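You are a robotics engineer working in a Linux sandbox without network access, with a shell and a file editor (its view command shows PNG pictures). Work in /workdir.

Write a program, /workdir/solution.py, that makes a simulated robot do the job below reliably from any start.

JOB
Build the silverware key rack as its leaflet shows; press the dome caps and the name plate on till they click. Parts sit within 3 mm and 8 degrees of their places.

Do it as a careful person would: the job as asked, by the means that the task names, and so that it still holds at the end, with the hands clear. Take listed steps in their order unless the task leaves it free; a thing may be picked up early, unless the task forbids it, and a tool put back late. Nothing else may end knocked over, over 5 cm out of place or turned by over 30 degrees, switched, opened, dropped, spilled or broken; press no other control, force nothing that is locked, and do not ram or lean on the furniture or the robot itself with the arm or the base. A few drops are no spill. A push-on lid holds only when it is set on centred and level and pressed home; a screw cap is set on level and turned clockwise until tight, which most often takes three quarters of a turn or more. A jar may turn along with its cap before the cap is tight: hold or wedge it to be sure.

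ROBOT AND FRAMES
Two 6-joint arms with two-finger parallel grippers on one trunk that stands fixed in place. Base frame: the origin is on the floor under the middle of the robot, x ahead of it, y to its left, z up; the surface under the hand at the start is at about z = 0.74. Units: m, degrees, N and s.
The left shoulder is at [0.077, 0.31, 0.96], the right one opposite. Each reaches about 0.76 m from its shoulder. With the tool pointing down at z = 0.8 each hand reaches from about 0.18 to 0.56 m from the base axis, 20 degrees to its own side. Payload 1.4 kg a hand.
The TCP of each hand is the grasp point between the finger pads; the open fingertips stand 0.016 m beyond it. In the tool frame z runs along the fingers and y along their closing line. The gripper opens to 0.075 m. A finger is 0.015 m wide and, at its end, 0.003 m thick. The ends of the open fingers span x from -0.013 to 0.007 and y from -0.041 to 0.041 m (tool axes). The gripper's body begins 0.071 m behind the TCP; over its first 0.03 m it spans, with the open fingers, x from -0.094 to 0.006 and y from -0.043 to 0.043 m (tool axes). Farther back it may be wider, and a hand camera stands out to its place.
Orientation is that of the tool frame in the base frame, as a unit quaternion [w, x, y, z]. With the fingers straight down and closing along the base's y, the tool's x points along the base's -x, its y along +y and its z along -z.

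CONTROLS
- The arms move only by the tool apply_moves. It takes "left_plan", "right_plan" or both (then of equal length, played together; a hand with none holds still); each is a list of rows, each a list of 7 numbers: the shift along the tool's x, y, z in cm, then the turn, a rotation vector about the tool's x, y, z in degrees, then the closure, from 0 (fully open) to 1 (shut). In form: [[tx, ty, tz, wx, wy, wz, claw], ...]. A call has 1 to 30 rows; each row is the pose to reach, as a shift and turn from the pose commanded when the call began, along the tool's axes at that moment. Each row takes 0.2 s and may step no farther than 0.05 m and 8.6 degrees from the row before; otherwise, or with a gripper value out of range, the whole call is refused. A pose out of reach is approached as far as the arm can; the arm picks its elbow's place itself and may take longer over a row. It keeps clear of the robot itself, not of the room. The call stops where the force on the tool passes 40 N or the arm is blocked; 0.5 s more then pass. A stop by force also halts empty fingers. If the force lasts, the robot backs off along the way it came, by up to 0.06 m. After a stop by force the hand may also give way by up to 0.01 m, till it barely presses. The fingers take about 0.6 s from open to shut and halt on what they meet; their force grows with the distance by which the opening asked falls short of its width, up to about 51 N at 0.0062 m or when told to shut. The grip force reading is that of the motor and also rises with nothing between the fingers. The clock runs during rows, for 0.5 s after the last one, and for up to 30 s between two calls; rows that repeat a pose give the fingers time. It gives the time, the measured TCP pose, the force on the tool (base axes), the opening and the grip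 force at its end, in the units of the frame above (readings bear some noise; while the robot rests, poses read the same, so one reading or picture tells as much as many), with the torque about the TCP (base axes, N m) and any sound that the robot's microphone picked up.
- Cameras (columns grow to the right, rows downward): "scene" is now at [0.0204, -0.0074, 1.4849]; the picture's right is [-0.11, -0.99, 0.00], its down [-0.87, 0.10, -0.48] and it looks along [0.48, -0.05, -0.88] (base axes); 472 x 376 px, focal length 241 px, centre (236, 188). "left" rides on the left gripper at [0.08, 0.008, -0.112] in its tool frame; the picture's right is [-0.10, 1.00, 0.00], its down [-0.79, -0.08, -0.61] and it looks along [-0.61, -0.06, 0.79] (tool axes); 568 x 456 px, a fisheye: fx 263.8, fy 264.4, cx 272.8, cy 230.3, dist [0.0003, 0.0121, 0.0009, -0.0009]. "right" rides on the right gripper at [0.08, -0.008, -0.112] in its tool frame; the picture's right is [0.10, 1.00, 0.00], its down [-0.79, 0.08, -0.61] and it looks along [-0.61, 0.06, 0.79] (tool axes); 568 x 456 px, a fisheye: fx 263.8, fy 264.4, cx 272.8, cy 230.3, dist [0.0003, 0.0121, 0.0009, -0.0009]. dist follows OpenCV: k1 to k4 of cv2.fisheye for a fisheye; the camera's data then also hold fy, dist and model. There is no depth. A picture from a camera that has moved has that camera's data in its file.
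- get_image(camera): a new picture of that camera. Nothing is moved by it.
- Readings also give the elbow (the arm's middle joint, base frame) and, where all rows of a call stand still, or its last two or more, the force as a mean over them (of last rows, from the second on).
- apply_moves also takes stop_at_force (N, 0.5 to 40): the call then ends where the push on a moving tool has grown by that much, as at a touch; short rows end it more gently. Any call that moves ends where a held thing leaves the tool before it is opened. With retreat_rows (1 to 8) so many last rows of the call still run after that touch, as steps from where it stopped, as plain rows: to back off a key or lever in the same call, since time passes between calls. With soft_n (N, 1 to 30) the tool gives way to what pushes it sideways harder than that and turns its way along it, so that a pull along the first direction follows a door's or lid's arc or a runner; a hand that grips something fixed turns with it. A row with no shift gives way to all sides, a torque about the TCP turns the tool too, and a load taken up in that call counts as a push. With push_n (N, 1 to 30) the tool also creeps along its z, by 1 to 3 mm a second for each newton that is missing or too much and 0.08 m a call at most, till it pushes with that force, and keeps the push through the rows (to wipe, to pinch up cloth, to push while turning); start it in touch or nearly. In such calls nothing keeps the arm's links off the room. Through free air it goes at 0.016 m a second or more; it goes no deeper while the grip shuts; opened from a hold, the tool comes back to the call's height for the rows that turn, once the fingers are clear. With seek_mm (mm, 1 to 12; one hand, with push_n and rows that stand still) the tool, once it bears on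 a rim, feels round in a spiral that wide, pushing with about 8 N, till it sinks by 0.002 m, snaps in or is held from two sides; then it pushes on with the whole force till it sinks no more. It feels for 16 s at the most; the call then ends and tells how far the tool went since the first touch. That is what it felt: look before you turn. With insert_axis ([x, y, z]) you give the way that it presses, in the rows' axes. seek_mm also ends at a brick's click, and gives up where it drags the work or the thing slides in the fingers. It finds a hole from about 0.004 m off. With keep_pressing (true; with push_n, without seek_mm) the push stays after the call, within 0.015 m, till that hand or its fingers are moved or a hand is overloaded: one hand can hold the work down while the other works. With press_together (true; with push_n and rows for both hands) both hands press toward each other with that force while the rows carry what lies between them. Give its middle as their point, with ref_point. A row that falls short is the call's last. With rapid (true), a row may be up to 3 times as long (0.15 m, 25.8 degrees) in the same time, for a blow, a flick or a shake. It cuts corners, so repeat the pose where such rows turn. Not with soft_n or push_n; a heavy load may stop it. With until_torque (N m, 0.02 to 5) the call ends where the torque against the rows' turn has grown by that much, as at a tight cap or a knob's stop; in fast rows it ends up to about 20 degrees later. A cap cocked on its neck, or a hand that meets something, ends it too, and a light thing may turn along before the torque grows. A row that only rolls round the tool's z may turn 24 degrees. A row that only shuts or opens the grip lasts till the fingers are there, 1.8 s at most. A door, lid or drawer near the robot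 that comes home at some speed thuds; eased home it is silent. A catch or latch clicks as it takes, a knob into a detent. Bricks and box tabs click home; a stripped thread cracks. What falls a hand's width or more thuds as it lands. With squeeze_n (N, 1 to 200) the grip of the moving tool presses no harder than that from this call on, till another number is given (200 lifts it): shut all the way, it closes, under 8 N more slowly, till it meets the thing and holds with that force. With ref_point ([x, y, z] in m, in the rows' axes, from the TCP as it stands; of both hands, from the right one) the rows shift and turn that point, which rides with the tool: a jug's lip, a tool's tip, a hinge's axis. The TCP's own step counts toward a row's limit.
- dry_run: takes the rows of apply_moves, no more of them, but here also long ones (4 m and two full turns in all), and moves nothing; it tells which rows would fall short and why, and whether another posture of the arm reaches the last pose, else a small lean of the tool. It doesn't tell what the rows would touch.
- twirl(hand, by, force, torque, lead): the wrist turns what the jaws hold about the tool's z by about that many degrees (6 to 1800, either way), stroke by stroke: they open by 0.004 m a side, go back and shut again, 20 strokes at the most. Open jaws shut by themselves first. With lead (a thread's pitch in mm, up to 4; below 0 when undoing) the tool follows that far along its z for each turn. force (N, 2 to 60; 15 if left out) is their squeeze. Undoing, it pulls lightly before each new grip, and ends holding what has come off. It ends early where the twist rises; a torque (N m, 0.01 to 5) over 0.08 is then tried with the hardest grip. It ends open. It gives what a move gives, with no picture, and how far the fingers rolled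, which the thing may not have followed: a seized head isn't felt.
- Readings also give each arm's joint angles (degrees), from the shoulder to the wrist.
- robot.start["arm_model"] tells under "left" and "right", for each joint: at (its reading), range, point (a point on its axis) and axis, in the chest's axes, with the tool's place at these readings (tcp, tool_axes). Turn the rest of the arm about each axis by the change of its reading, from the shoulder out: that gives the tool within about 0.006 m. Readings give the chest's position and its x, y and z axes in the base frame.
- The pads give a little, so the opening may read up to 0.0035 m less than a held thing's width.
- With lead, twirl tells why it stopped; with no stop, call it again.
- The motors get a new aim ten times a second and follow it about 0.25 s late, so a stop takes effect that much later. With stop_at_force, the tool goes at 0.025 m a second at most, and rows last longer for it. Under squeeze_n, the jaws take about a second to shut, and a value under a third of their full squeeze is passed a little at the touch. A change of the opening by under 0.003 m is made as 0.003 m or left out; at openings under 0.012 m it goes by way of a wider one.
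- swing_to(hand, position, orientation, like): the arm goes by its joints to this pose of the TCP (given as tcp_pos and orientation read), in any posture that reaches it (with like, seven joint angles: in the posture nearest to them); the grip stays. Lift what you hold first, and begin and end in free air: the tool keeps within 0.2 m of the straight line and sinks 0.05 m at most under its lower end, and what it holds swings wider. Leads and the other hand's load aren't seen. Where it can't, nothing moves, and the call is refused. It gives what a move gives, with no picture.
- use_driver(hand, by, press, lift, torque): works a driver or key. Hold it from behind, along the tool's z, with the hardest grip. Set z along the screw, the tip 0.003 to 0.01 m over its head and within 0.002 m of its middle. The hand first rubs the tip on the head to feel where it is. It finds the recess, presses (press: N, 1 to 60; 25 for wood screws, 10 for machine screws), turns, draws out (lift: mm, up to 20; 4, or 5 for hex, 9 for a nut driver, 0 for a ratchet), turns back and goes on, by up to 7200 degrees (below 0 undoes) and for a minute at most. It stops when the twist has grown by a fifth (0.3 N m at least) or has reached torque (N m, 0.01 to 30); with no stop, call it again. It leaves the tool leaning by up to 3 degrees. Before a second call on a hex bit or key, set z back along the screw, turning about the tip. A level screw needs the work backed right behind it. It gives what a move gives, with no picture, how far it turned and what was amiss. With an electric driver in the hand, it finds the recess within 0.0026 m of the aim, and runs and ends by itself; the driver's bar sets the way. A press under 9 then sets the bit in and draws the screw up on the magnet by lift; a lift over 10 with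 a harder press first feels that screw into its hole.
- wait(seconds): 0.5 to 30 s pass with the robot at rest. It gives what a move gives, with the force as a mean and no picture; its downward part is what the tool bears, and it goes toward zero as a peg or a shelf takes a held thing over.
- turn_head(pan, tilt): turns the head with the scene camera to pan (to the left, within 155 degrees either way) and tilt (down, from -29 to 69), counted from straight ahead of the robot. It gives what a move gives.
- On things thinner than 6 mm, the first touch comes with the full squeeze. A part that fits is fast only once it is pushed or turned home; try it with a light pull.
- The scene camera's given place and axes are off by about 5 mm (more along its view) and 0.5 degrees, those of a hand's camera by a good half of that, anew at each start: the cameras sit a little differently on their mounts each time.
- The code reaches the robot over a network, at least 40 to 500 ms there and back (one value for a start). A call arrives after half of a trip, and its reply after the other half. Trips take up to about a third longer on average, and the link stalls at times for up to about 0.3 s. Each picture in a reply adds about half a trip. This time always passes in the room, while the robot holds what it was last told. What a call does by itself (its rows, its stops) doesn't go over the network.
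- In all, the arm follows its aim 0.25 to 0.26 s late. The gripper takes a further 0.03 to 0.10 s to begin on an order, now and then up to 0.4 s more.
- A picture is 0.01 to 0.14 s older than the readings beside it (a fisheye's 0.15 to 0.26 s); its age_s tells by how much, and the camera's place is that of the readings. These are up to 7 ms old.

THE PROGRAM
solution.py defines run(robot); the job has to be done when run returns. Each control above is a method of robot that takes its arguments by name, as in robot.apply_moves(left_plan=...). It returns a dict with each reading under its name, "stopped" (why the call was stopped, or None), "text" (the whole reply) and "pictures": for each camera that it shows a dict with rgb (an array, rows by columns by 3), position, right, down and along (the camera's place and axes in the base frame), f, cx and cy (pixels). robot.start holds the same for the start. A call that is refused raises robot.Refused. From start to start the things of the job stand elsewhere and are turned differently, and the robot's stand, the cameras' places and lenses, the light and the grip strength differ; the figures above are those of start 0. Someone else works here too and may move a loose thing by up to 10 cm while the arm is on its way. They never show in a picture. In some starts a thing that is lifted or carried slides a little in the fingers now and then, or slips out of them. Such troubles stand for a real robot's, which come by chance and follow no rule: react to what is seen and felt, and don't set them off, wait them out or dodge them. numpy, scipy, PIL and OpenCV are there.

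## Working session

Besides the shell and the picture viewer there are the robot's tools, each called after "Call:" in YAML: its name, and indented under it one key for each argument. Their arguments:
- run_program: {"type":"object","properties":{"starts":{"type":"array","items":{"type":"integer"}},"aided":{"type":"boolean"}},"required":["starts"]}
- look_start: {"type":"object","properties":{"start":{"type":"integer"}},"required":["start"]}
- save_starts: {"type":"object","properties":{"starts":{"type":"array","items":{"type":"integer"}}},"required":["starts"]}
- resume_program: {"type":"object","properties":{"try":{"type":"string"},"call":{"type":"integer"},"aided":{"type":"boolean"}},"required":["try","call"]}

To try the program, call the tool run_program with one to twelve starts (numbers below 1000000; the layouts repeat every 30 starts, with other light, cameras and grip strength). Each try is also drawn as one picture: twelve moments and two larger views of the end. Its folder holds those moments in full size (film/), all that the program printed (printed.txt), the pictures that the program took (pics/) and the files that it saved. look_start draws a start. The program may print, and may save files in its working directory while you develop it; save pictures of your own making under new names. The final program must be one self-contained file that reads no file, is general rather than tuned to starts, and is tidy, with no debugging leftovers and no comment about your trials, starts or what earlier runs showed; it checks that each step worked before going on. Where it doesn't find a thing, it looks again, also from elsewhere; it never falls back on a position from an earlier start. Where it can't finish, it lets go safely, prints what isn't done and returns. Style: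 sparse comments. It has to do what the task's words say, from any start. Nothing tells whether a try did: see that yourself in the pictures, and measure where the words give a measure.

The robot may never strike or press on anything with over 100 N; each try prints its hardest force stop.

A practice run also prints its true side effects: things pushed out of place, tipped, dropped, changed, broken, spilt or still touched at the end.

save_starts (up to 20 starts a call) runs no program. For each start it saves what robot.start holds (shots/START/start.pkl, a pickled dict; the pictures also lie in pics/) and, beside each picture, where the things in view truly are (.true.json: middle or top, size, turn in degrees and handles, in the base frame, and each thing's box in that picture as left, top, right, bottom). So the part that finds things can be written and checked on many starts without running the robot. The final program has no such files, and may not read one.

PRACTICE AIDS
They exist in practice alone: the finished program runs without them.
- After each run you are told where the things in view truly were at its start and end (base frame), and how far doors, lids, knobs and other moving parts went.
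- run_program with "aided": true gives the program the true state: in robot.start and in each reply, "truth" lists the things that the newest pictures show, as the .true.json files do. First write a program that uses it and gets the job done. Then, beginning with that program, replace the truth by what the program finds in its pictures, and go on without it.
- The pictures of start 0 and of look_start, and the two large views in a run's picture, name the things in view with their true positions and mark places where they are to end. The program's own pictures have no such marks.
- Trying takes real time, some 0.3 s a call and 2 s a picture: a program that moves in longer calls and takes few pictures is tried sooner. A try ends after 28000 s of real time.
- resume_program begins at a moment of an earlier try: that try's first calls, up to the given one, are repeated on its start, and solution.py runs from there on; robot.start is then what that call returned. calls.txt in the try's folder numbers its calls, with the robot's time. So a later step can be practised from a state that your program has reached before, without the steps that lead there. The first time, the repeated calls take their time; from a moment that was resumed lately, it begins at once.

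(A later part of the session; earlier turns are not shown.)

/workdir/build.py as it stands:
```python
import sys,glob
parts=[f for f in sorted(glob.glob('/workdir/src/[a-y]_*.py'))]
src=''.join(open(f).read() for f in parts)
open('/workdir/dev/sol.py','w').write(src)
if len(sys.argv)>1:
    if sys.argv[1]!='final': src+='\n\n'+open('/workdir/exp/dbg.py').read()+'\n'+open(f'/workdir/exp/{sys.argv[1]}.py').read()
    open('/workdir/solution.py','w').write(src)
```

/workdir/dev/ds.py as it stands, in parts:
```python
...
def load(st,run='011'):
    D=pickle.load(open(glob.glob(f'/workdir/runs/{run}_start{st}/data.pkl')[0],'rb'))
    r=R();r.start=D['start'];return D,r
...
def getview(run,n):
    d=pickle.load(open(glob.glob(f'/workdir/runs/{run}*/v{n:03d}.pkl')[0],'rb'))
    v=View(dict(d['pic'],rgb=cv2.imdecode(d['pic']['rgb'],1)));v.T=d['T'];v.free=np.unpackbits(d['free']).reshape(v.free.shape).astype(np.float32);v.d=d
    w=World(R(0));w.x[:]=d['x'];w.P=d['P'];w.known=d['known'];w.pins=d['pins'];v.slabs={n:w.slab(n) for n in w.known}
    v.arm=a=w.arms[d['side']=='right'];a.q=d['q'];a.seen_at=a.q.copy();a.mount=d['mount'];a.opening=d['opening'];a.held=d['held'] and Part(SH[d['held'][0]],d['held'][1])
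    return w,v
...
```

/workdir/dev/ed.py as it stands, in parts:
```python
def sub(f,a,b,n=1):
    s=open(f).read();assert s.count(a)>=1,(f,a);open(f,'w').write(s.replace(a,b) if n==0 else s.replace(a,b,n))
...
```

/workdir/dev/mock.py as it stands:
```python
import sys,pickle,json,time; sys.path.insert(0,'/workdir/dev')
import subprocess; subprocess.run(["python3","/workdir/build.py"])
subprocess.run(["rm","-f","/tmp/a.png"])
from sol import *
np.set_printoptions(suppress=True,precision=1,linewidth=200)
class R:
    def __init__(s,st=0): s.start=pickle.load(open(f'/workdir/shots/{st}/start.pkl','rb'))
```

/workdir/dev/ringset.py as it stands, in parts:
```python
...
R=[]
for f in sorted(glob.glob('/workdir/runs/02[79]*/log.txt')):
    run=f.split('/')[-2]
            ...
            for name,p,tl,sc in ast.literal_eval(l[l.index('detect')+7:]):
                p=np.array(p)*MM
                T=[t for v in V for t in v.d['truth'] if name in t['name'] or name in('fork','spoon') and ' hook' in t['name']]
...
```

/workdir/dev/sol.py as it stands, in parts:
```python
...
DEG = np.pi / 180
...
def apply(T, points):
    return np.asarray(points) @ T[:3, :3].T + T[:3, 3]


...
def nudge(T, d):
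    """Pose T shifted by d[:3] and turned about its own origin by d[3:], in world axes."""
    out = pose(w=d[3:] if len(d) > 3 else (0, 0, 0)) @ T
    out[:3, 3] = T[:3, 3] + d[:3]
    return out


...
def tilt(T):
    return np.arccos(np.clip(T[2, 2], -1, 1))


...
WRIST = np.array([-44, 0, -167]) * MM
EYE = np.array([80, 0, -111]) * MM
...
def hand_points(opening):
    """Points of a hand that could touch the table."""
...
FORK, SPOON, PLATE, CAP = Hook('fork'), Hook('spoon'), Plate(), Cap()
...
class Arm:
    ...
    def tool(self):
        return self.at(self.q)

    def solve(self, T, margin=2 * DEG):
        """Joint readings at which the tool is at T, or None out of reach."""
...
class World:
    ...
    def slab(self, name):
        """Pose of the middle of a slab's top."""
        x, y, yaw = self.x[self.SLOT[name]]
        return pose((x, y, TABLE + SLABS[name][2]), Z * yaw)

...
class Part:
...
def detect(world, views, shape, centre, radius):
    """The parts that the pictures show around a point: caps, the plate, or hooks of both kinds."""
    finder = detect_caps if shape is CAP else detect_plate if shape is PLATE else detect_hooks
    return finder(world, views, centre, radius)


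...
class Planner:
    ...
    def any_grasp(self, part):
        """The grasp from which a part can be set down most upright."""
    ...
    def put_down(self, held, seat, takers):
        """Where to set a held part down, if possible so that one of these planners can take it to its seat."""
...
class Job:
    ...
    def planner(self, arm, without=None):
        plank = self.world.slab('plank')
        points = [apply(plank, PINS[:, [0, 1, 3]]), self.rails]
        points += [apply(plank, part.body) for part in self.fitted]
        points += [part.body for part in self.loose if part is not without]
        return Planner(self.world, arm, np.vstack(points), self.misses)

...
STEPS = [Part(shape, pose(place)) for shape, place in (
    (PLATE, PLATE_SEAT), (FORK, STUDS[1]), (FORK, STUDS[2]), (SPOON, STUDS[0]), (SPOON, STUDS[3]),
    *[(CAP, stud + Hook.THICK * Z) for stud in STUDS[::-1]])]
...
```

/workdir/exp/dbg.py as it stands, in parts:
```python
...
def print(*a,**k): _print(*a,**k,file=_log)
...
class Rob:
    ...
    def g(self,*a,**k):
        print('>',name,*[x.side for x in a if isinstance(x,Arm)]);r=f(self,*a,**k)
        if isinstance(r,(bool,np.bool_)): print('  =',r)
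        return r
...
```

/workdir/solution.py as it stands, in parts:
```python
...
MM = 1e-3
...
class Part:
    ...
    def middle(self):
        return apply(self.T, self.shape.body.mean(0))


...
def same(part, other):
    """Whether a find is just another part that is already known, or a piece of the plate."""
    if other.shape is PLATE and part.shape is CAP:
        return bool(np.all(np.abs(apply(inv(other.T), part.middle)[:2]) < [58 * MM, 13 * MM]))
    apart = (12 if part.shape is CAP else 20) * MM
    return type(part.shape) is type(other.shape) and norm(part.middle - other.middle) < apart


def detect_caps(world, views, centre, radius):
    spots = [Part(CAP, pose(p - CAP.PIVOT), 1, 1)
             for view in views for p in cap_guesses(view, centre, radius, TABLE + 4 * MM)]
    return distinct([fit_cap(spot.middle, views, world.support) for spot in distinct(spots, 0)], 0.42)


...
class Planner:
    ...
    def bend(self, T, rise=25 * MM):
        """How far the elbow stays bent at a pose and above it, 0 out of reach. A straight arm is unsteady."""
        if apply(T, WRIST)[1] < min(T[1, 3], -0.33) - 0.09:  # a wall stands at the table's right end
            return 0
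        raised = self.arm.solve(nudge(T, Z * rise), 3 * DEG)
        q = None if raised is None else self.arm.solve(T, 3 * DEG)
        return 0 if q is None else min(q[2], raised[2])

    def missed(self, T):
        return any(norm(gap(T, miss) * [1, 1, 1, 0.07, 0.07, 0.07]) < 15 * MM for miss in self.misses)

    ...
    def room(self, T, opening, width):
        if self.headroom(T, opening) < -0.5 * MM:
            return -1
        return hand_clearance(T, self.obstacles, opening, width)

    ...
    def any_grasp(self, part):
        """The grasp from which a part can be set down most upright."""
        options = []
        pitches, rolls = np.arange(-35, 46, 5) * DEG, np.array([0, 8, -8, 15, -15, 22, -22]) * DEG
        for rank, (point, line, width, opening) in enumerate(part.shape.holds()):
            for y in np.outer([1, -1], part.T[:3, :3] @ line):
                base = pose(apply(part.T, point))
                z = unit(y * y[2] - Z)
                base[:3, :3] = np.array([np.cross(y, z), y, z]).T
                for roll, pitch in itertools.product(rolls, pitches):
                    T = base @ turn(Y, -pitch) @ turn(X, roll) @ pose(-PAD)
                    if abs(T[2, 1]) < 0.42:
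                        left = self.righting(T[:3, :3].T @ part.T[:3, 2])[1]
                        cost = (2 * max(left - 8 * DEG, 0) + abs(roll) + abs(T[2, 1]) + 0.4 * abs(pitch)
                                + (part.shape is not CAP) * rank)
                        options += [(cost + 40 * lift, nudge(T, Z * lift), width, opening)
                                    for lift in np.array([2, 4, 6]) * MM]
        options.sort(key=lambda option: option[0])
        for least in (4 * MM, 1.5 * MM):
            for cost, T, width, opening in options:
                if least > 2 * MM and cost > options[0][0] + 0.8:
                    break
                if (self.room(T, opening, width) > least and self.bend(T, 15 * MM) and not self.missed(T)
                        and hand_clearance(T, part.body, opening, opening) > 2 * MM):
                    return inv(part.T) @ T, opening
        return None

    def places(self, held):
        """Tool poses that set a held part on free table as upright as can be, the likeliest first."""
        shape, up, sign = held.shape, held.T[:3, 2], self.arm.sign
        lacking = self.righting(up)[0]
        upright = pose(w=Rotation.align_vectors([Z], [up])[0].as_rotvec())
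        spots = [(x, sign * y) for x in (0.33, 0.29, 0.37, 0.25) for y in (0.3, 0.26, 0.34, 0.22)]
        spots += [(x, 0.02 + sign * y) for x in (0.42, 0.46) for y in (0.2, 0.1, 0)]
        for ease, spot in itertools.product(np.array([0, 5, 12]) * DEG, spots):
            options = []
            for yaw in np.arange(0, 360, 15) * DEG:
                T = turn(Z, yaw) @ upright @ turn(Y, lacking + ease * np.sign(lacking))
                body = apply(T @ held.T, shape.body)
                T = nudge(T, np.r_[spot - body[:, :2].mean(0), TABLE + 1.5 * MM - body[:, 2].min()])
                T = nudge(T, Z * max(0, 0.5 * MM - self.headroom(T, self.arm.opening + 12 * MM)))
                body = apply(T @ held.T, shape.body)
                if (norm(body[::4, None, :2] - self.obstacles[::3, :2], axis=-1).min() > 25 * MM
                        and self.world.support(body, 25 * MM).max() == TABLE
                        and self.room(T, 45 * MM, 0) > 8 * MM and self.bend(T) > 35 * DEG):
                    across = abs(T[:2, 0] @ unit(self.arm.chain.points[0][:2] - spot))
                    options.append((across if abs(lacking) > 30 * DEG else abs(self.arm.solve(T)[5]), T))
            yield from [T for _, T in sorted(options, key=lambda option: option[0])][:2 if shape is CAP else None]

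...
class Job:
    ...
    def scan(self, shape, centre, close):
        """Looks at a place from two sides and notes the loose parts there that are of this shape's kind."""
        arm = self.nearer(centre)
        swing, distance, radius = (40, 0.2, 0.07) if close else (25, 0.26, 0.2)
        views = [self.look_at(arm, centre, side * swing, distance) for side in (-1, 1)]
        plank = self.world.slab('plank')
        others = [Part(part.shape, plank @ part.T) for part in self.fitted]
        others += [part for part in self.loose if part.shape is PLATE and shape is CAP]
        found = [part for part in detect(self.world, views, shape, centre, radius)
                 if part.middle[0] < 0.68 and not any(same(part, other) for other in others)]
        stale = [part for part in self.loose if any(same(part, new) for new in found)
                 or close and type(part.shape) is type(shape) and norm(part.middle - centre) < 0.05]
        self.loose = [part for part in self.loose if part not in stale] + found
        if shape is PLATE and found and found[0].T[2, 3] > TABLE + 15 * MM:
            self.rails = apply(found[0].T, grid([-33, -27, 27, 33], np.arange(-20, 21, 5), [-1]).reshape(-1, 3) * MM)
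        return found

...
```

```bash
cd /workdir/dev && cat ds.py ed.py ../exp/dbg.py ../exp/full.py; python3 ringset.py
```

```text
from mock import *
import glob
def load(st,run='011'):
    D=pickle.load(open(glob.glob(f'/workdir/runs/{run}_start{st}/data.pkl')[0],'rb'))
    r=R();r.start=D['start'];return D,r
STS=[34,36,38,41,48,49,52,53,57,59]
def crop(v,uv,size=300,half=None,extra=None,gain=1.3):
    c=(uv.min(0)+uv.max(0))/2;h=half or (uv.max(0)-uv.min(0)).max()/2+6;s=size/2/h
    M=np.array([[s,0,size/2-s*c[0]],[0,s,size/2-s*c[1]]])
    im=np.clip(cv2.warpAffine(v.rgb*gain,M,(size,size),flags=cv2.INTER_CUBIC),0,255).astype(np.uint8)
    for p in uv@M[:,:2].T+M[:,2]: cv2.circle(im,(int(round(p[0])),int(round(p[1]))),1,(0,80,255),-1)
    if extra: cv2.putText(im,extra,(2,12),0,0.4,(255,255,0))
    return im
def sheet(ims,cols,out='/tmp/a.png'):
    ims=list(ims)
    while len(ims)%cols: ims.append(ims[0]*0)
    cv2.imwrite(out,np.vstack([np.hstack(ims[i:i+cols]) for i in range(0,len(ims),cols)])[...,::-1])
def replay(st,run='011',true_plank=True):
    D,r=load(st,run);w=World(r);f=find_slabs(View(D['scene']['pictures']['scene']))
    t=[x for x in D['scene']['truth'] if 'plank' in x['name']][0]
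    if true_plank and abs(wrap(f['plank'][2]-t['yaw']*DEG))>1: f['plank'][2]+=np.pi
    for n in f: w.put(n,f[n],10*MM,2*DEG)
    for d in D['views']:
        a=w.arms[d['side']=='right'];a.note(d['reply']);r.get_image=lambda camera:{'pictures':{camera:d['pic']}}
        v=a.picture();v.found=w.register(a,v);v.d=d;v.arm=a;v.slabs={n:w.slab(n) for n in w.known}
        yield w,v
def overlay(v,extra=()):
    im=np.clip(v.rgb*1.2,0,255).astype(np.uint8)
    for n,T in v.slabs.items():
        P=apply(T,slab_edges(n,apply(inv(T),v.eye))[0]);P=P[v.sees(P)]
        for p in v.project(P): cv2.circle(im,(int(round(p[0])),int(round(p[1]))),0,(255,0,255),-1)
    for P in extra:
        for p in v.project(P): cv2.circle(im,(int(round(p[0])),int(round(p[1]))),0,(0,0,255),-1)
    return im[:320]
def true_things(v,key,slab):
    tr=v.d['truth'];b=[x for x in tr if x['name'].endswith(slab)]
    if not b or slab not in v.slabs: return []
    b=b[0];T=pose((*b['centre'][:2],v.slabs[slab][2,3]),Z*b['yaw']*DEG)
    if T[:3,0]@v.slabs[slab][:3,0]<0: T=T@turn(Z,np.pi)
    C=v.slabs[slab]@inv(T)
    return [dict(x,p=apply(C,x['centre']),yw=x['yaw']*DEG+heading(C[:3,0])) for x in tr if key in x['name'] and 'board' not in x['name']]
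SH={s.name:s for s in (FORK,SPOON,PLATE,CAP)}
def getview(run,n):
    d=pickle.load(open(glob.glob(f'/workdir/runs/{run}*/v{n:03d}.pkl')[0],'rb'))
    v=View(dict(d['pic'],rgb=cv2.imdecode(d['pic']['rgb'],1)));v.T=d['T'];v.free=np.unpackbits(d['free']).reshape(v.free.shape).astype(np.float32);v.d=d
    w=World(R(0));w.x[:]=d['x'];w.P=d['P'];w.known=d['known'];w.pins=d['pins'];v.slabs={n:w.slab(n) for n in w.known}
    v.arm=a=w.arms[d['side']=='right'];a.q=d['q'];a.seen_at=a.q.copy();a.mount=d['mount'];a.opening=d['opening'];a.held=d['held'] and Part(SH[d['held'][0]],d['held'][1])
    return w,v
def outline(p,v): return v.project(apply(p.T,p.shape.edges(apply(inv(p.T),v.eye))[0]))
def sub(f,a,b,n=1):
    s=open(f).read();assert s.count(a)>=1,(f,a);open(f,'w').write(s.replace(a,b) if n==0 else s.replace(a,b,n))
def block(f,start,end,new):
    s=open(f).read();i=s.index(start);j=s.index(end,i) if end else len(s);open(f,'w').write(s[:i]+new+s[j:])
A,B,C,D,E,F,G=['/workdir/src/'+n+'.py' for n in ('a_core','b_shapes','c_arm','d_world','e_see','f_plan','g_job')]
import pickle as _pk, os as _os, sys as _sys, time as _time
np.set_printoptions(suppress=True, precision=1, linewidth=200)
_log=open('log.txt','w',buffering=1);_print=print
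def print(*a,**k): _print(*a,**k,file=_log)
class D:
    n=0; job=None; truth={}; views=[]; fits=[]
_vi=View.__init__
def _v(self,p): _vi(self,p);self.raw=p
View.__init__=_v
_look=Job.look
_match=World.match
def _ma(self,arm,view):
    view.found=_match(self,arm,view);return view.found
World.match=_ma
def _l(self,arm):
    v=_look(self,arm);D.n+=1;v.n=D.n;v.marks=[];w=self.world
    _pk.dump(dict(pic=dict(v.raw,rgb=cv2.imencode('.png',v.raw['rgb'])[1]),T=v.T,free=np.packbits(v.free>0),x=w.x,P=w.P,known=w.known,pins=w.pins,tool=arm.tool,mount=arm.mount,side=arm.side,q=arm.q,opening=arm.opening,truth=D.truth,held=arm.held and (arm.held.shape.name,arm.held.T)),open(f'v{D.n:03d}.pkl','wb'))
    print(f'[v{D.n} t{arm.reply["clock"]:.0f}]',*[f'{k[0]}{a}/{b}' for k,(a,b) in v.found.items() if a<.8*b or k=='plank'],*(['o%.1f'%(arm.opening*1e3)] if arm.held else []),end=' ')
    return v
Job.look=_l
def mark(v,p):
    v.marks.append((apply(p.T,p.shape.edges(apply(inv(p.T),v.eye))[0]),(0,90,255)));_pk.dump(v.marks,open(f'm{v.n:03d}.pkl','wb'))
_detect=detect
def detect(world,views,*a):
    F=_detect(world,views,*a)
    for p in F:
        for v in views: mark(v,p)
    print('  detect',[(p.shape.name,(p.middle*1e3).round().tolist(),int(tilt(p.T)/DEG),round(float(p.score),2)) for p in F])
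    return F
class Rob:
    def __init__(s,r): s.r=r;s.start=r.start;s.Refused=r.Refused
    def __getattr__(s,n):
        def f(**k):
            g=getattr(s.r,n)(**k)
            if g.get('truth'): D.truth=g['truth']
            if g.get('stopped'): print('  STOPPED',n,g['stopped'])
            for l in g.get('text','').split('\n'):
                if any(x in l.lower() for x in ('sound','click','heard','thud')): print('  TEXT',l[:200])
            return g
        return f
def truth(key):
    P=[t for t in D.truth if 'plank' in t['name']]
    for t in D.truth:
        if key in t['name'] and 'board' not in t['name']:
            s=''
            if P and 'plank' not in key:
                T=pose((*P[0]['centre'][:2],0.75),Z*P[0]['yaw']*DEG);p=apply(inv(T),t['centre'])*1e3
                if abs(p[0])>150 or abs(p[1])>110: continue
                s=f"rel {p} {wrap((t['yaw']-P[0]['yaw'])*DEG)/DEG:.0f}"
            print('  TRUE',t['name'],t['centre'],t['yaw'],t.get('tilt'),t.get('foot_top_z'),s)
_inh=Job.in_hand
def _ih(self,arm):
    try: view=_inh(self,arm);return view
    except Trouble: view=None;raise
    finally:
        h=arm.held
        if h and view:
            mark(view,Part(h.shape,arm.tool@h.T));g=inv(h.T)
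            m=inv(self.world.slab('plank'))@arm.tool@h.T
            print('  held pad',apply(g,PAD)*1e3,'up',h.T[:2,2]/DEG,'m %.2f'%h.match,*(('on plank',m[:3,3]*1e3,rotvec(m)/DEG) if norm(m[:3,3])<.13 else ()))
Job.in_hand=_ih
def wrapm(cls,name):
    f=getattr(cls,name)
    def g(self,*a,**k):
        print('>',name,*[x.side for x in a if isinstance(x,Arm)]);r=f(self,*a,**k)
        if isinstance(r,(bool,np.bool_)): print('  =',r)
        return r
    setattr(cls,name,g)
for n in ('thread','press','push','sits','free_hands','check_hooks','pick','set_down','drag_plank','overview','let_go'): wrapm(Job,n)
def save_state(j,name,**k):
    w=j.world
    _pk.dump(dict(x=w.x,P=w.P,known=w.known,pins=w.pins,start={k:j.robot.start[k] for k in ('arm_model','chest position')},loose=[(p.shape.name,p.T) for p in j.loose],fitted=[(p.shape.name,p.T) for p in j.fitted],rails=j.rails,bare=j.bare,plate_on=w.plate_on,
      arms=[dict({k:v for k,v in a.__dict__.items() if k in ('trim','closure','mount','shadows','aim','seen_at')},held=a.held and (a.held.shape.name,a.held.T)) for a in w.arms],extra=k),open(name+'.pkl','wb'))
    print('STATE',name,'clock',max(a.reply['clock'] for a in w.arms))
SH={s.name:s for s in (FORK,SPOON,PLATE,CAP)}
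def load_state(robot,path):
    S=_pk.load(open(path,'rb'));r=Rob(robot);r.start=dict(robot.wait(seconds=0.5),**S['start']);j=Job(r);w=j.world
    w.x[:]=S['x'];w.P=S['P'];w.known=S['known'];w.pins=S['pins'];j.rails=S['rails'];j.bare=S.get('bare',j.bare);w.plate_on=S.get('plate_on',False)
    j.loose=[Part(SH[n],T) for n,T in S['loose']];j.fitted=[p for p in STEPS if any(p.shape.name==n and np.allclose(p.T,T) for n,T in S["fitted"])]
    for a,d in zip(w.arms,S['arms']):
        h=d.pop('held');a.__dict__.update(d);a.held=h and Part(SH[h[0]],h[1])
    return j,S['extra']

_st=Arm.settle
def _s(self,T,*a,**k):
    t=self.reply['clock'];r=_st(self,T,*a,**k);m=gap(self.tool,T);print('settle',m[:3]*1e3,end=' ');return r
Arm.settle=_s
def extra(r): return [l for l in r['text'].split('\n') if not l.startswith(('left_','right_','chest','head','clock')) and 'joints allow' not in l]
def est(j,arm,seat,key):
    j.in_hand(arm);truth(key)
    m=gap(inv(j.plank)@arm.tool@arm.held.T,seat);print('  EST',m[:3]*1e3,m[3:]/DEG);return m
import traceback as _tb, cProfile as _cp, pstats as _ps
_run=run;_mount=Job.mount
def _m(self,part):
    print('\n=== MOUNT',part.shape.name,part.T[:3,3]*1e3);D.job=self;save_state(self,f'st{len(self.fitted)}')
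    try: _mount(self,part)
    finally: truth(part.shape.name)
Job.mount=_m
_ti=Trouble.__init__
def _t(self,m): print('\n  TROUBLE',m);_ti(self,m)
Trouble.__init__=_t
_push=Job.push
def _p(self,arm,T):
    truth(arm.held.shape.name if arm.held else 'cap');_push(self,arm,T);print('  clicked',arm.clicked)
Job.push=_p
def run(robot):
    t=_time.time();pr=_cp.Profile()
    try: _run(Rob(robot))
    except Exception: print(_tb.format_exc());_print(_tb.format_exc()[-500:])
    L=open('log.txt').read()
    _print('fitted',D.job and len(D.job.fitted),'views',D.n,'picks',L.count('> pick'),'snaps',L.count('heard: snap'),'real %.0fs'%(_time.time()-t),'cpu %.0f'%_time.process_time())
    _print('; '.join([l.strip()[-70:] for l in L.split('\n') if 'TROUBLE' in l or 'Not fit' in l or 'thud' in l][:8]))
610
True 0.0 0.0 027_start4 [46, 47] fork [539.0, 267.0, 757.0] 0 0.54
True 0.0 0.0 027_start4 [189, 190] cap [330.0, -314.0, 750.0] 85 0.66
True 0.0 0.0 029_start80 [28, 29] spoon [508.0, 401.0, 751.0] 0 0.44
True 0.0 0.0 029_start80 [47, 48] spoon [511.0, 401.0, 751.0] 0 0.43
True 0.0 0.0 029_start80 [80, 81] spoon [505.0, 401.0, 752.0] 5 0.47
True 0.0 0.0 029_start80 [99, 100] spoon [491.0, 400.0, 752.0] 0 0.55
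True 0.0 0.0 029_start80 [105, 106] spoon [489.0, 398.0, 753.0] 7 0.43
True 0.02 0.02 029_start80 [1, 2] spoon [507.0, 397.0, 752.0] 5 0.44
True 0.02 0.02 029_start80 [53, 54] fork [511.0, 521.0, 754.0] 7 0.44
True 0.02 0.04 029_start80 [30, 31] fork [518.0, 460.0, 749.0] 0 0.42
116
False 1.0 1.0 029_start68 [231, 232] fork [735.0, -374.0, 753.0] 34 0.41
False 1.0 1.0 029_start68 [211, 212] spoon [267.0, 31.0, 765.0] 78 0.41
False 1.0 1.0 029_start68 [207, 208] fork [283.0, 170.0, 756.0] 41 0.43
False 1.0 1.0 029_start68 [179, 180] fork [516.0, -224.0, 762.0] 78 0.4
False 1.0 1.0 029_start68 [177, 178] fork [514.0, -224.0, 762.0] 72 0.45
False 1.0 1.0 029_start68 [161, 162] fork [283.0, 171.0, 755.0] 41 0.43
False 1.0 1.0 027_start57 [5, 6] cap [557.0, -252.0, 755.0] 140 0.48
False 1.0 1.0 027_start4 [168, 169] cap [327.0, -310.0, 749.0] 0 0.8
False 1.0 1.0 027_start4 [152, 153] cap [327.0, -311.0, 750.0] 0 0.78
False 1.0 1.0 027_start4 [113, 114] spoon [329.0, 312.0, 749.0] 0 0.58
False 1.0 1.0 027_start4 [107, 108] spoon [540.0, 204.0, 759.0] 0 0.6
False 1.0 1.0 027_start4 [89, 90] spoon [329.0, 310.0, 749.0] 0 0.62
False 1.0 1.0 027_start4 [83, 84] spoon [548.0, 145.0, 758.0] 0 0.66
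False 1.0 1.0 027_start4 [63, 64] fork [468.0, 359.0, 756.0] 14 0.67
False 1.0 1.0 027_start4 [52, 53] fork [331.0, 311.0, 746.0] 0 0.61
False 1.0 1.0 027_start4 [5, 6] cap [548.0, -261.0, 757.0] 0 0.68
False 1.0 1.0 027_start4 [5, 6] cap [542.0, -471.0, 749.0] 0 0.69
False 1.0 1.0 027_start4 [5, 6] cap [414.0, -438.0, 745.0] 178 0.65
False 1.0 1.0 027_start4 [3, 4] plate [544.0, -357.0, 763.0] 0 0.76
False 1.0 1.0 027_start4 [1, 2] spoon [545.0, 157.0, 758.0] 0 0.63
False 1.0 1.0 027_start4 [1, 2] fork [459.0, 368.0, 757.0] 27 0.47
False 1.0 1.0 027_start38 [1, 2] fork [396.0, 175.0, 760.0] 42 0.51
False 0.98 1.0 027_start4 [5, 6] cap [589.0, -251.0, 749.0] 0 0.67
False 0.96 1.0 029_start70 [5, 6] cap [549.0, -303.0, 755.0] 146 0.45
False 0.96 1.0 029_start68 [5, 6] cap [554.0, -157.0, 761.0] 31 0.46
False 0.94 1.0 029_start78 [5, 6] cap [545.0, -202.0, 761.0] 31 0.45
False 0.92 1.0 027_start48 [5, 6] cap [546.0, -204.0, 761.0] 31 0.46
False 0.92 0.94 029_start82 [5, 6] cap [539.0, -84.0, 757.0] 93 0.44
```

View /workdir/start0/pics/000_scene.png

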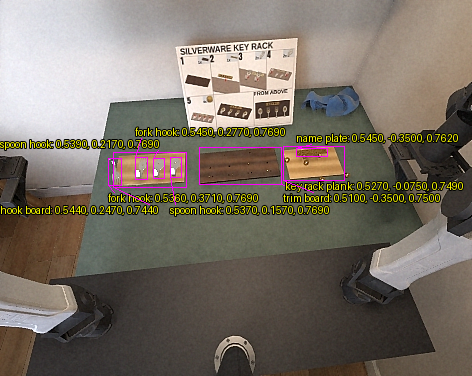

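```bash
cd /workdir/dev && sed -e 's#runs/02\[79\]\*#runs/0[23][279]*#' -e 's#p=np.array(p)\*MM#p=np.array(p)*MM\n                if p[0]<.6: continue#' -e 's#\[:10\]#[:20]#' -e 's#\[:28\]#[:40]#' ringset.py > ringset2.py && python3 ringset2.py; python3 - <<'E'
import json,glob
import numpy as np
for f in sorted(glob.glob('/workdir/shots/*/pics/*scene.true.json'),key=lambda f:int(f.split('/')[3]))[:30]:
    t=json.load(open(f))
    t=t if isinstance(t,list) else t.get('things',t)
    print(f.split('/')[3],[(x['name'][:8],np.round(x['centre'][:2],2).tolist()) for x in t if not any(k in x['name'] for k in('hook','cap','plate','plank','board'))], 'maxx %.3f'%max(x['centre'][0] for x in t if any(k in x['name'] for k in('hook','cap','plate')) and 'board' not in x['name']))
E
```

```text
127
True 0.73 0.79 027_start48 [1, 2] fork [660.0, 470.0, 748.0] 0 0.49
True 0.79 0.86 029_start66 [1, 2] spoon [602.0, 209.0, 753.0] 13 0.57
True 0.79 0.94 029_start78 [1, 2] fork [653.0, 474.0, 748.0] 0 0.55
True 0.8 0.85 032_start95 [225, 226] cap [688.0, -186.0, 749.0] 0 0.64
True 0.81 0.81 029_start79 [62, 63] fork [620.0, 271.0, 755.0] 44 0.49
True 0.81 0.84 032_start95 [198, 199] cap [688.0, -185.0, 749.0] 0 0.66
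True 0.81 0.84 032_start95 [284, 285] cap [688.0, -186.0, 749.0] 0 0.67
True 0.81 0.86 032_start95 [187, 188] cap [688.0, -185.0, 749.0] 0 0.66
True 0.81 0.86 032_start95 [204, 205] cap [688.0, -185.0, 749.0] 0 0.63
True 0.81 0.86 032_start95 [263, 264] cap [688.0, -186.0, 749.0] 0 0.66
True 0.81 0.88 032_start95 [240, 241] cap [688.0, -185.0, 749.0] 0 0.65
True 0.81 0.88 032_start95 [257, 258] cap [688.0, -185.0, 749.0] 0 0.68
True 0.81 0.88 032_start95 [305, 306] cap [688.0, -186.0, 749.0] 0 0.67
True 0.81 0.9 032_start95 [246, 247] cap [688.0, -186.0, 749.0] 0 0.63
True 0.81 0.91 032_start95 [278, 279] cap [688.0, -185.0, 749.0] 0 0.69
True 0.81 0.92 027_start49 [55, 56] fork [616.0, 274.0, 753.0] 88 0.58
True 0.81 0.93 032_start95 [320, 321] cap [688.0, -185.0, 749.0] 0 0.69
True 0.81 0.95 032_start95 [299, 300] cap [688.0, -185.0, 749.0] 0 0.68
True 0.81 0.95 032_start95 [326, 327] cap [688.0, -186.0, 749.0] 0 0.7
True 0.81 0.98 032_start95 [181, 182] cap [688.0, -185.0, 749.0] 0 0.67
82
False 1.0 1.0 029_start68 [231, 232] fork [735.0, -374.0, 753.0] 34 0.41
False 0.89 1.0 029_start80 [149, 150] fork [670.0, 205.0, 755.0] 44 0.43
False 0.86 1.0 029_start80 [78, 79] fork [659.0, 161.0, 760.0] 42 0.44
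False 0.83 1.0 029_start80 [136, 137] fork [668.0, 198.0, 758.0] 42 0.41
False 0.83 1.0 029_start80 [89, 90] fork [659.0, 161.0, 760.0] 44 0.42
False 0.8 1.0 029_start80 [78, 79] fork [673.0, 203.0, 755.0] 42 0.44
False 0.79 0.98 029_start80 [149, 150] fork [672.0, 233.0, 758.0] 44 0.41
False 0.77 1.0 029_start80 [28, 29] fork [686.0, 306.0, 757.0] 40 0.4
False 0.74 1.0 029_start80 [155, 156] fork [658.0, 162.0, 760.0] 43 0.43
False 0.71 1.0 029_start80 [74, 75] fork [686.0, 302.0, 759.0] 42 0.4
False 0.71 0.98 029_start80 [78, 79] fork [675.0, 231.0, 757.0] 43 0.44
False 0.67 0.98 029_start80 [103, 104] fork [672.0, 203.0, 755.0] 43 0.44
False 0.67 0.73 029_start80 [149, 150] spoon [685.0, 321.0, 763.0] 44 0.49
False 0.67 0.67 029_start68 [169, 170] spoon [674.0, 120.0, 763.0] 44 0.45
False 0.65 1.0 029_start80 [53, 54] fork [686.0, 304.0, 757.0] 41 0.43
False 0.65 0.86 029_start80 [97, 98] spoon [682.0, 309.0, 764.0] 42 0.45
False 0.62 0.93 029_start68 [113, 114] fork [683.0, 222.0, 756.0] 43 0.44
False 0.62 0.76 029_start68 [71, 72] fork [683.0, 223.0, 758.0] 44 0.44
False 0.61 0.75 029_start68 [150, 151] fork [685.0, 224.0, 758.0] 44 0.42
False 0.61 0.71 029_start68 [175, 176] fork [684.0, 223.0, 757.0] 43 0.42
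False 0.6 0.64 032_start93 [1, 2] fork [717.0, 201.0, 751.0] 9 0.43
False 0.59 0.77 029_start68 [190, 191] fork [670.0, -33.0, 757.0] 44 0.41
False 0.59 0.74 029_start68 [223, 224] fork [670.0, -110.0, 757.0] 43 0.44
False 0.59 0.69 029_start68 [244, 245] fork [667.0, -106.0, 760.0] 44 0.46
False 0.59 0.62 029_start68 [152, 153] fork [725.0, -147.0, 748.0] 0 0.47
False 0.59 0.62 029_start68 [98, 99] fork [727.0, -148.0, 748.0] 0 0.47
False 0.59 0.59 029_start68 [177, 178] fork [724.0, -146.0, 748.0] 0 0.47
False 0.59 0.59 029_start68 [73, 74] fork [726.0, -147.0, 748.0] 0 0.48
False 0.58 0.8 029_start68 [184, 185] fork [726.0, 263.0, 754.0] 14 0.4
False 0.58 0.79 029_start68 [80, 81] fork [739.0, 273.0, 748.0] 0 0.42
False 0.57 0.71 029_start68 [96, 97] fork [687.0, 215.0, 754.0] 43 0.47
False 0.57 0.59 029_start68 [86, 87] fork [677.0, 153.0, 758.0] 44 0.41
False 0.57 0.57 029_start68 [132, 133] fork [676.0, 172.0, 761.0] 44 0.43
False 0.56 0.61 029_start68 [223, 224] fork [726.0, -144.0, 748.0] 0 0.43
False 0.56 0.58 029_start68 [169, 170] fork [678.0, 148.0, 758.0] 44 0.4
False 0.55 0.67 029_start68 [132, 133] fork [679.0, 216.0, 760.0] 43 0.49
False 0.55 0.57 029_start68 [240, 241] fork [680.0, 181.0, 758.0] 44 0.44
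False 0.55 0.55 029_start68 [190, 191] fork [679.0, 160.0, 758.0] 44 0.43
False 0.55 0.55 029_start68 [111, 112] spoon [677.0, 214.0, 765.0] 44 0.42
False 0.54 0.92 029_start68 [221, 222] fork [688.0, 229.0, 755.0] 43 0.45
0 [] maxx 0.545
1 [] maxx 0.565
2 [] maxx 0.587
3 [] maxx 0.587
4 [] maxx 0.589
5 [] maxx 0.595
6 [] maxx 0.602
7 [] maxx 0.566
8 [] maxx 0.545
9 [] maxx 0.588
10 [] maxx 0.588
11 [] maxx 0.597
12 [] maxx 0.545
13 [] maxx 0.605
14 [] maxx 0.585
15 [] maxx 0.548
16 [] maxx 0.558
17 [] maxx 0.589
18 [] maxx 0.663
19 [] maxx 0.612
20 [] maxx 0.588
21 [] maxx 0.545
22 [] maxx 0.558
23 [] maxx 0.587
24 [] maxx 0.586
25 [] maxx 0.588
26 [] maxx 0.590
27 [] maxx 0.587
28 [] maxx 0.643
29 [] maxx 0.560
```

```bash
cd /workdir && grep -n "STOPPED" runs/032_start92/log.txt | cut -c1-300; n=$(grep -n "STOPPED" runs/032_start92/log.txt | head -1 | cut -d: -f1); sed -n "$((n-14)),$((n+22))p" runs/032_start92/log.txt | cut -c1-330
```

```text
7:[v8 t54] p106/107 settle [-1.2 -1.6  0.9] [v9 t62] p83/83 settle [ 1.7 -0.5  1.4]   STOPPED apply_moves stopped in row 9 (right hand): the held thing left the tool; the commanded pose is now the measured one
223:[v172 t1228] p9/9 o16.5   STOPPED apply_moves stopped in row 8 (right hand): the force on the tool passed its limit at 40 N (the readings are from after the stop); the commanded pose is now the measured onesed: invalid option -- '7'
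Usage: sed [OPTION]... {script-only-if-no-other-script} [input-file]...

  -n, --quiet, --silent
                 suppress automatic printing of pattern space
      --debug
                 annotate program execution
  -e script, --expression=script
                 add the script to the commands to be executed
  -f script-file, --file=script-file
                 add the contents of script-file to the commands to be executed
  --follow-symlinks
                 follow symlinks when processing in place
  -i[SUFFIX], --in-place[=SUFFIX]
                 edit files in place (makes backup if SUFFIX supplied)
  -l N, --line-length=N
                 specify the desired line-wrap length for the 'l' command
  --posix
                 disable all GNU extensions.
  -E, -r, --regexp-extended
                 use extended regular expressions in the script
                 (for portability use POSIX -E).
  -s, --separate
                 consider files as separate rather than as a single,
                 continuous long stream.
      --sandbox
                 operate in sandbox mode (disable e/r/w commands).
  -u, --unbuffered
                 load minimal amounts of data from the input files and flush
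                 the output buffers more often
  -z, --null-data
                 separate lines by NUL characters
      --help     display this help and exit
      --version  output version information and exit

If no -e, --expression, -f, or --file option is given, then the first
non-option argument is taken as the sed script to interpret.  All
remaining arguments are names of input files; if no input files are
specified, then the standard input is read.

GNU sed home page: <https://www.gnu.org/software/sed/>.
General help using GNU software: <https://www.gnu.org/gethelp/>.
```

```bash
cd /workdir && for r in runs/032*; do echo $r $(tail -1 $r/calls.txt | cut -c1-60); cat $r/printed.txt | cut -c1-420; done
```

```text
runs/032_start101 648 1389.4 s apply_moves
fitted 9 views 200 picks 22 snaps 5 real 1528s cpu 106
e held thing left the tool; the commanded pose is now the measured one; TROUBLE the plate is not in the hand; TROUBLE a pose was out of reach; TROUBLE a place is out of reach; e held thing left the tool; the commanded pose is now the measured one
runs/032_start102 530 1201.4 s apply_moves
fitted 9 views 169 picks 16 snaps 5 real 1344s cpu 74

runs/032_start103 566 1374.3 s apply_moves
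fitted 9 views 178 picks 17 snaps 5 real 1473s cpu 85
e held thing left the tool; the commanded pose is now the measured one; e held thing left the tool; the commanded pose is now the measured one
runs/032_start104 548 1169.5 s apply_moves
fitted 9 views 170 picks 14 snaps 5 real 1339s cpu 79
TROUBLE a place is out of reach; e held thing left the tool; the commanded pose is now the measured one
runs/032_start105 502 1065.1 s apply_moves
fitted 9 views 164 picks 15 snaps 5 real 1233s cpu 71

runs/032_start109 596 1345.5 s apply_moves
fitted 9 views 191 picks 17 snaps 5 real 1530s cpu 98
TROUBLE a place is out of reach; TROUBLE no way up from a place
runs/032_start90 558 1164.6 s apply_moves
fitted 9 views 171 picks 14 snaps 5 real 1330s cpu 76
e held thing left the tool; the commanded pose is now the measured one; e held thing left the tool; the commanded pose is now the measured one; e held thing left the tool; the commanded pose is now the measured one
runs/032_start92 591 1331.8 s apply_moves
fitted 9 views 186 picks 16 snaps 5 real 1512s cpu 79
e held thing left the tool; the commanded pose is now the measured one; TROUBLE a pose was out of reach; s are from after the stop); the commanded pose is now the measured one
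runs/032_start93 585 1273.4 s apply_moves
fitted 9 views 184 picks 18 snaps 5 real 1470s cpu 88
e held thing left the tool; the commanded pose is now the measured one; e held thing left the tool; the commanded pose is now the measured one; TROUBLE the cap has moved
runs/032_start95 873 1974.5 s apply_moves
fitted 8 views 335 picks 17 snaps 4 real 2052s cpu 155
TROUBLE the cap has moved; TROUBLE no cap is to be found; TROUBLE no cap is to be found; TROUBLE no cap is to be found; TROUBLE no cap is to be found; TROUBLE no cap is to be found; TROUBLE no cap is to be found; TROUBLE no cap is to be found
runs/032_start98 509 1012.4 s apply_moves
fitted 9 views 171 picks 17 snaps 5 real 1222s cpu 74

runs/032_start99 579 1257.1 s apply_moves
fitted 9 views 189 picks 17 snaps 5 real 1473s cpu 85
TROUBLE the spoon does not go onto its pins
```

```bash
cd /workdir && sed -n "208,245p" runs/032_start92/log.txt | cut -c1-330
```

```text
  TRUE dome cap [0.292, -0.016, 0.761] 115.0 0 [0.754, 0.768] rel [-34.4  -6.2  11. ] 22
> push right
  TEXT heard: snap
  clicked True
> let_go right
  TRUE dome cap [0.284, 0.124, 0.76] 158.0 0 [0.753, 0.767] rel [104.9  -5.5  10. ] 65
  TRUE dome cap [0.288, 0.054, 0.76] 28.0 0 [0.753, 0.767] rel [34.7 -5.8 10. ] -65
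  TRUE dome cap [0.292, -0.016, 0.76] 115.0 0 [0.753, 0.767] rel [-35.4  -6.2  10. ] 22

=== MOUNT cap [-105.    -6.     2.3]
STATE st8 clock 1175.1
[v167 t1179] [v168 t1183] p34/39   detect [('cap', [573.0, -236.0, 752.0], 28, 0.64)]
> pick right
[v169 t1189] p22/22 settle [1.3 0.5 2.9] [v170 t1197] settle [0.4 0.9 0.7] [v171 t1219] p21/21 o16.5   held pad [-0.5  0.5  9.7] up [-27.6  -0. ] m 0.53
> set_down right
[v172 t1228] p9/9 o16.5   STOPPED apply_moves stopped in row 8 (right hand): the force on the tool passed its limit at 40 N (the readings are from after the stop); the commanded pose is now the measured one

  TROUBLE stopped in row 8 (right hand): the force on the tool passed its limit at 40 N (the readings are from after the stop); the commanded pose is now the measured one
  TRUE dome cap [0.284, 0.124, 0.76] 158.0 0 [0.753, 0.767] rel [104.9  -5.5  10. ] 65
  TRUE dome cap [0.288, 0.054, 0.76] 28.0 0 [0.753, 0.767] rel [34.7 -5.8 10. ] -65
  TRUE dome cap [0.292, -0.016, 0.76] 115.0 0 [0.753, 0.767] rel [-35.4  -6.2  10. ] 22
cap: stopped in row 8 (right hand): the force on the tool passed its limit at 40 N (the readings are from after the stop); the commanded pose is now the measured one
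> free_hands
> set_down right
[v173 t1237] p15/16 o16.3 settle [-2.5 -0.4 -1.2] > let_go right
[v174 t1251] p141/141 
=== MOUNT cap [-105.    -6.     2.3]
STATE st8 clock 1250.9
[v175 t1255] p55/56 [v176 t1259] p67/67   detect [('cap', [327.0, -301.0, 749.0], 0, 0.74)]
[v177 t1262] p10/11 [v178 t1266] p58/58   detect [('cap', [327.0, -301.0, 749.0], 0, 0.76)]
> pick right
[v179 t1272] p52/53 settle [ 0.4 -0.5 -1.8] [v180 t1276] p37/39 settle [-0.9  0.8 -1. ] [v181 t1284] p53/54 o16.8   held pad [-1.1  0.1 10. ] up [ 0.2 -0.1] m 0.42
> thread right
[v182 t1290] p79/79 o16.8   held pad [-0.9  0.4 10. ] up [ 0.2 -0.1] m 0.42 on plank [-108.3   -2.1   15.5] [ 0.7 -0.  -0.6]
settle [-0.2 -0.4 -0.9] [v183 t1296] p83/84 o16.8   held pad [-0.8  0.5 10.1] up [ 0.2 -0.1] m 0.32 on plank [-102.    -2.4    5.8] [-0.2 -0.4 -0. ]
settle [-0.1 -0.8 -1. ] [v184 t1305] p81/81 o16.8   held pad [0.3 0.4 7.7] up [ 0.2 -0.1] m 0.27 on plank [-105.5   -5.4   10.7] [ 0.3  0.1 -0. ]
[v185 t1309] p81/82 o16.8   held pad [0.3 0.2 7.7] up [ 0.2 -0.1] m 0.35 on plank [-105.5   -6.     5.1] [-0.3  0.3  0. ]
[v186 t1311] p80/80 o16.8   held pad [0.3 0.1 7.7] up [ 0.2 -0.1] m 0.39 on plank [-105.5   -5.9    4. ] [-0.4  0.4 -0. ]
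```

```bash
cd /workdir/dev && python3 - <<'E'
from ds import *
np.set_printoptions(suppress=True,precision=3)
for n in (171,172,173):
    w,v=getview('032_start92',n);a=v.arm
    print(n,a.tool[:3],a.q/DEG,'wrist',apply(a.tool,WRIST),'eye',apply(a.tool,EYE))
    P=apply(a.tool,hand_points(.03));print('  low',P[P[:,2].argmin()], 'miny',P[:,1].min())
E
python3 vw.py 032_start92 172 173; grep -n " 12[23][0-9]\.[0-9] s" ../runs/032_start92/calls.txt; ls ../runs/032_start92 | grep -v '^[vm][0-9]'; ls ../runs/032_start92/film
```

```text
171 [[-0.012 -1.    -0.025  0.569]
 [-1.     0.013 -0.003 -0.238]
 [ 0.003  0.025 -1.     0.787]] [ 12.104  73.481  32.291  75.855  91.486 -79.166] wrist [ 0.574 -0.194  0.954] eye [ 0.571 -0.318  0.898]
  low [ 0.586 -0.237  0.769] miny -0.3361578641589914
172 [[-0.861 -0.261  0.437  0.316]
 [-0.233  0.965  0.117 -0.304]
 [-0.452 -0.001 -0.892  0.779]] [ -2.759   6.312 153.55   -5.79   83.659 -18.319] wrist [ 0.281 -0.313  0.948] eye [ 0.199 -0.335  0.842]
  low [ 0.317 -0.285  0.764] miny -0.36174070060678926
173 [[-0.863  0.243  0.443  0.317]
 [ 0.215  0.97  -0.113 -0.297]
 [-0.457 -0.002 -0.889  0.779]] [  3.689   6.494 153.634  -6.362  99.77   13.598] wrist [ 0.281 -0.288  0.948] eye [ 0.199 -0.267  0.841]
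  low [ 0.327 -0.281  0.764] miny -0.35101848994786644
540:540 1227.9 s apply_moves
541:541 1228.1 s get_image
542:542 1230.4 s apply_moves
543:543 1231.3 s swing_to
544:544 1233.4 s apply_moves
545:545 1236.8 s apply_moves
546:546 1237.0 s get_image
calls.txt
film
film.png
log.txt
pics
printed.txt
solution.py
st0.pkl
st1.pkl
st2.pkl
st3.pkl
st4.pkl
st5.pkl
st6.pkl
st7.pkl
st8.pkl
00_0s.png
01_43s.png
02_96s.png
03_139s.png
04_201s.png
05_318s.png
06_442s.png
07_685s.png
08_808s.png
09_946s.png
10_1167s.png
11_1332s.png
```

View /tmp/a.png

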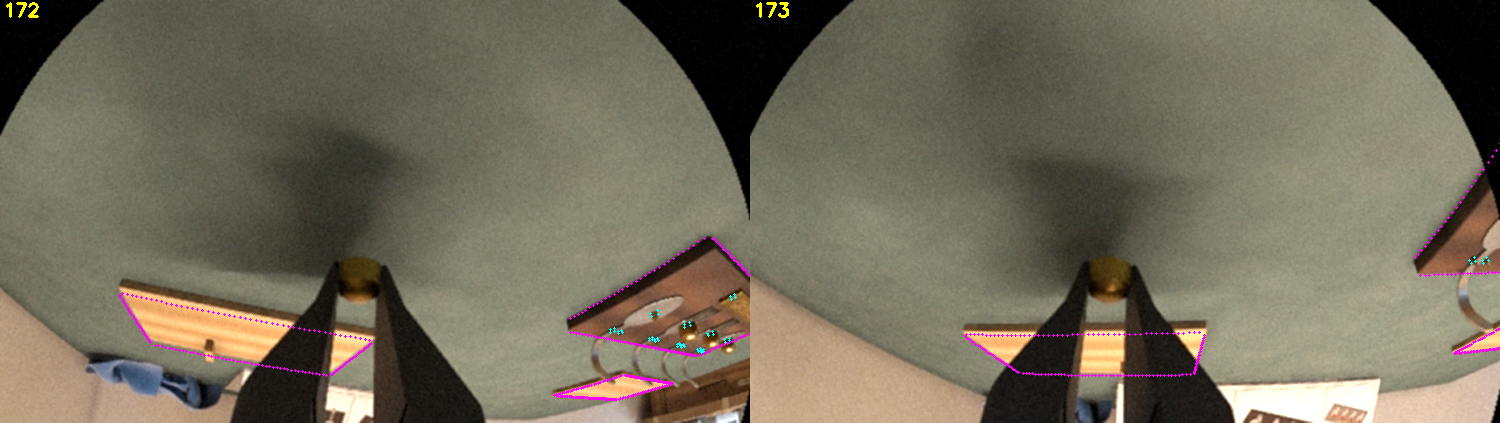

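```bash
cd /workdir/dev && python3 - <<'E'
from ed import *
sub(G,"""                 if part.middle[0] < 0.68 and not any(same(part, other) for other in others)]""",
"""                 if plausible(part) and not any(same(part, other) for other in others)]""")
sub(E,"""def detect_caps(world""",'''def plausible(part):
    """The leaflet stands at the back, and its drawings look a little like parts."""
    return part.middle[0] < 0.76 and part.score > np.interp(part.middle[0], [0.64, 0.7], [0.35, 0.55])


def detect_caps(world''')
sub(F,"""        for least in (4 * MM, 1.5 * MM):
            for cost, T, width, opening in options:
                if least > 2 * MM and cost > options[0][0] + 0.8:
                    break
                if (self.room(T, opening, width) > least and self.bend(T, 15 * MM) and not self.missed(T)
""","""        for room, bend, worse in ((4 * MM, 36 * DEG, 0.8), (1.5 * MM, 36 * DEG, 0.8), (1.5 * MM, 0, np.inf)):
            for cost, T, width, opening in options:
                if cost > options[0][0] + worse:
                    break
                if (self.room(T, opening, width) > room and self.bend(T, 15 * MM) > bend and not self.missed(T)
""")
sub(F,"""and self.room(T, 45 * MM, 0) > 8 * MM and self.bend(T) > 35 * DEG):""","""and self.room(T, 45 * MM, 0) > 8 * MM and 35 * DEG < self.bend(T) < 148 * DEG):""")
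E
cd .. && python3 build.py full && cat dev/w3.py && grep -n "plausible" -A3 solution.py | head -20
```

```text
from ds import *
S=pickle.load(open('/workdir/runs/029_start79/st2.pkl','rb'))
V={n:getview('029_start79',n) for n in (64,65)}
w=V[65][0]
r=R(19);r.start.update(S['start']);j=Job(r);j.world.x[:]=w.x;j.world.known=w.known
t=time.time();F=detect(w,[V[64][1],V[65][1]],FORK,np.array([.62,.271,.755]),.07);print(time.time()-t)
p=F[0];print(p.shape.name,p.T[:3,:3].round(2).tolist(),p.middle*1e3,p.body[:,2].min()*1e3)
j.loose=[Part(SH[n],T) for n,T in S['loose'] if norm(T[:3,3]-p.T[:3,3])>.05]
P=j.planner(j.left)
pitches, rolls = np.arange(-35, 46, 5) * DEG, np.array([0, 8, -8, 15, -15, 22, -22]) * DEG
import collections
C=collections.Counter()
for rank,(point,line,width,opening) in enumerate(p.shape.holds()):
    print('hold',apply(p.T,point)*1e3,p.T[:3,:3]@line)
    for k,y in enumerate(np.outer([1,-1],p.T[:3,:3]@line)):
        base=pose(apply(p.T,point));z=unit(y*y[2]-Z);base[:3,:3]=np.array([np.cross(y,z),y,z]).T
        for roll,pitch in itertools.product(rolls,pitches):
            T0=base@turn(Y,-pitch)@turn(X,roll)@pose(-PAD)
            if abs(T0[2,1])<.42:
                for lift in (0,2,4,6):
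                    T=nudge(T0,Z*lift*MM)
                    a,b,c,d=P.headroom(T,opening),P.room(T,opening,width),P.bend(T,15*MM),hand_clearance(T,p.body,opening,opening)
                    C[rank,k,bool(a>-.5*MM),bool(b>1.5*MM),bool(c),bool(d>2*MM)]+=1
                    if b>1.5*MM and d>2*MM and roll==0: print(rank,k,round(roll/DEG),round(pitch/DEG),lift,'%.1f %.1f %.0f %.1f'%(a/MM,b/MM,c/DEG,d/MM), (lambda q:None if q is None else q/DEG)(j.left.chain.inverse(T)))
print(C);print(j.left.chain.limits.T/DEG)
1123:def plausible(part):
1124-    """The leaflet stands at the back, and its drawings look a little like parts."""
1125-    return part.middle[0] < 0.76 and part.score > np.interp(part.middle[0], [0.64, 0.7], [0.35, 0.55])
1126-
--
1468:                 if plausible(part) and not any(same(part, other) for other in others)]
1469-        stale = [part for part in self.loose if any(same(part, new) for new in found)
1470-                 or close and type(part.shape) is type(shape) and norm(part.middle - centre) < 0.05]
1471-        self.loose = [part for part in self.loose if part not in stale] + found
```

```bash
cd /workdir/dev && python3 - <<'E'
from ds import *
np.set_printoptions(suppress=True,precision=3)
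S=pickle.load(open('/workdir/runs/032_start95/st8.pkl','rb'))
V={n:getview('032_start95',n) for n in (198,199)}
w=V[199][0]
r=R(5);r.start.update(S['start']);j=Job(r);j.world.x[:]=w.x;j.world.known=w.known
F=detect(w,[V[198][1],V[199][1]],CAP,np.array([.688,-.185,.75]),.07)
p=F[0];print(p.middle,p.score,plausible(p))
for x in (0,.02,.04):
  for y in (0,.1):
    q=Part(CAP,nudge(p.T,np.array([x,y,0])))
    for arm in j.world.arms:
        t=time.time();P=j.planner(arm);g=P.any_grasp(q)
        if g:
            T=q.T@g[0];print(x,y,arm.side,'tilt',180-tilt(T)/DEG,arm.solve(T)/DEG,time.time()-t)
            arm.held=Part(CAP,inv(g[0]));arm.opening=.017;T=P.put_down(arm.held,j.world.slab('plank')@STEPS[8].T,[P]);print('  put',T[:3,3],arm.solve(T)/DEG,tilt(T@arm.held.T)/DEG);arm.held=None
        else: print(x,y,arm.side,None,time.time()-t)
E
```

```text
[ 0.688 -0.185  0.749] 0.6555497417784996 True
0 0 left None 59.149646282196045
0 0 right tilt 40.00000558844562 [ 14.706  77.49   37.071  30.132 109.415  26.599] 4.753645896911621
  put [ 0.326 -0.306  0.757] [-16.385  19.68  146.842   2.72   50.56  -72.172] 0.0
0 0.1 left None 60.23973274230957
0 0.1 right tilt 45.00000709279689 [21.473 76.605 42.323 17.134 99.915 11.523] 4.871482610702515
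  put [ 0.326 -0.307  0.756] [-19.639  21.466 147.366   1.46   45.139 -75.27 ] 0.0
0.02 0 left None 59.48677349090576
0.02 0 right tilt 45.00000609244526 [ 13.163  74.984  45.542  16.082 102.455  14.259] 4.822659730911255
  put [ 0.326 -0.307  0.756] [-19.635  21.463 147.366   1.461  45.145 -75.266] 0.0
0.02 0.1 left None 54.78159499168396
0.02 0.1 right tilt 46.910386482902794 [16.355 83.593 28.985 21.104 81.443  7.836] 50.67156982421875
  put [ 0.326 -0.307  0.758] [-20.883  23.227 144.042   4.76   43.871 -63.196] 0.9692799221512303
0.04 0 left None 54.904303312301636
0.04 0 right tilt 45.00000709279689 [10.839 82.683 30.044 22.415 92.441  3.898] 39.1182427406311
  put [ 0.326 -0.307  0.756] [-19.639  21.466 147.366   1.46   45.139 -75.27 ] 0.0
0.04 0.1 left None 57.12499022483826
0.04 0.1 right None 58.11699891090393
```

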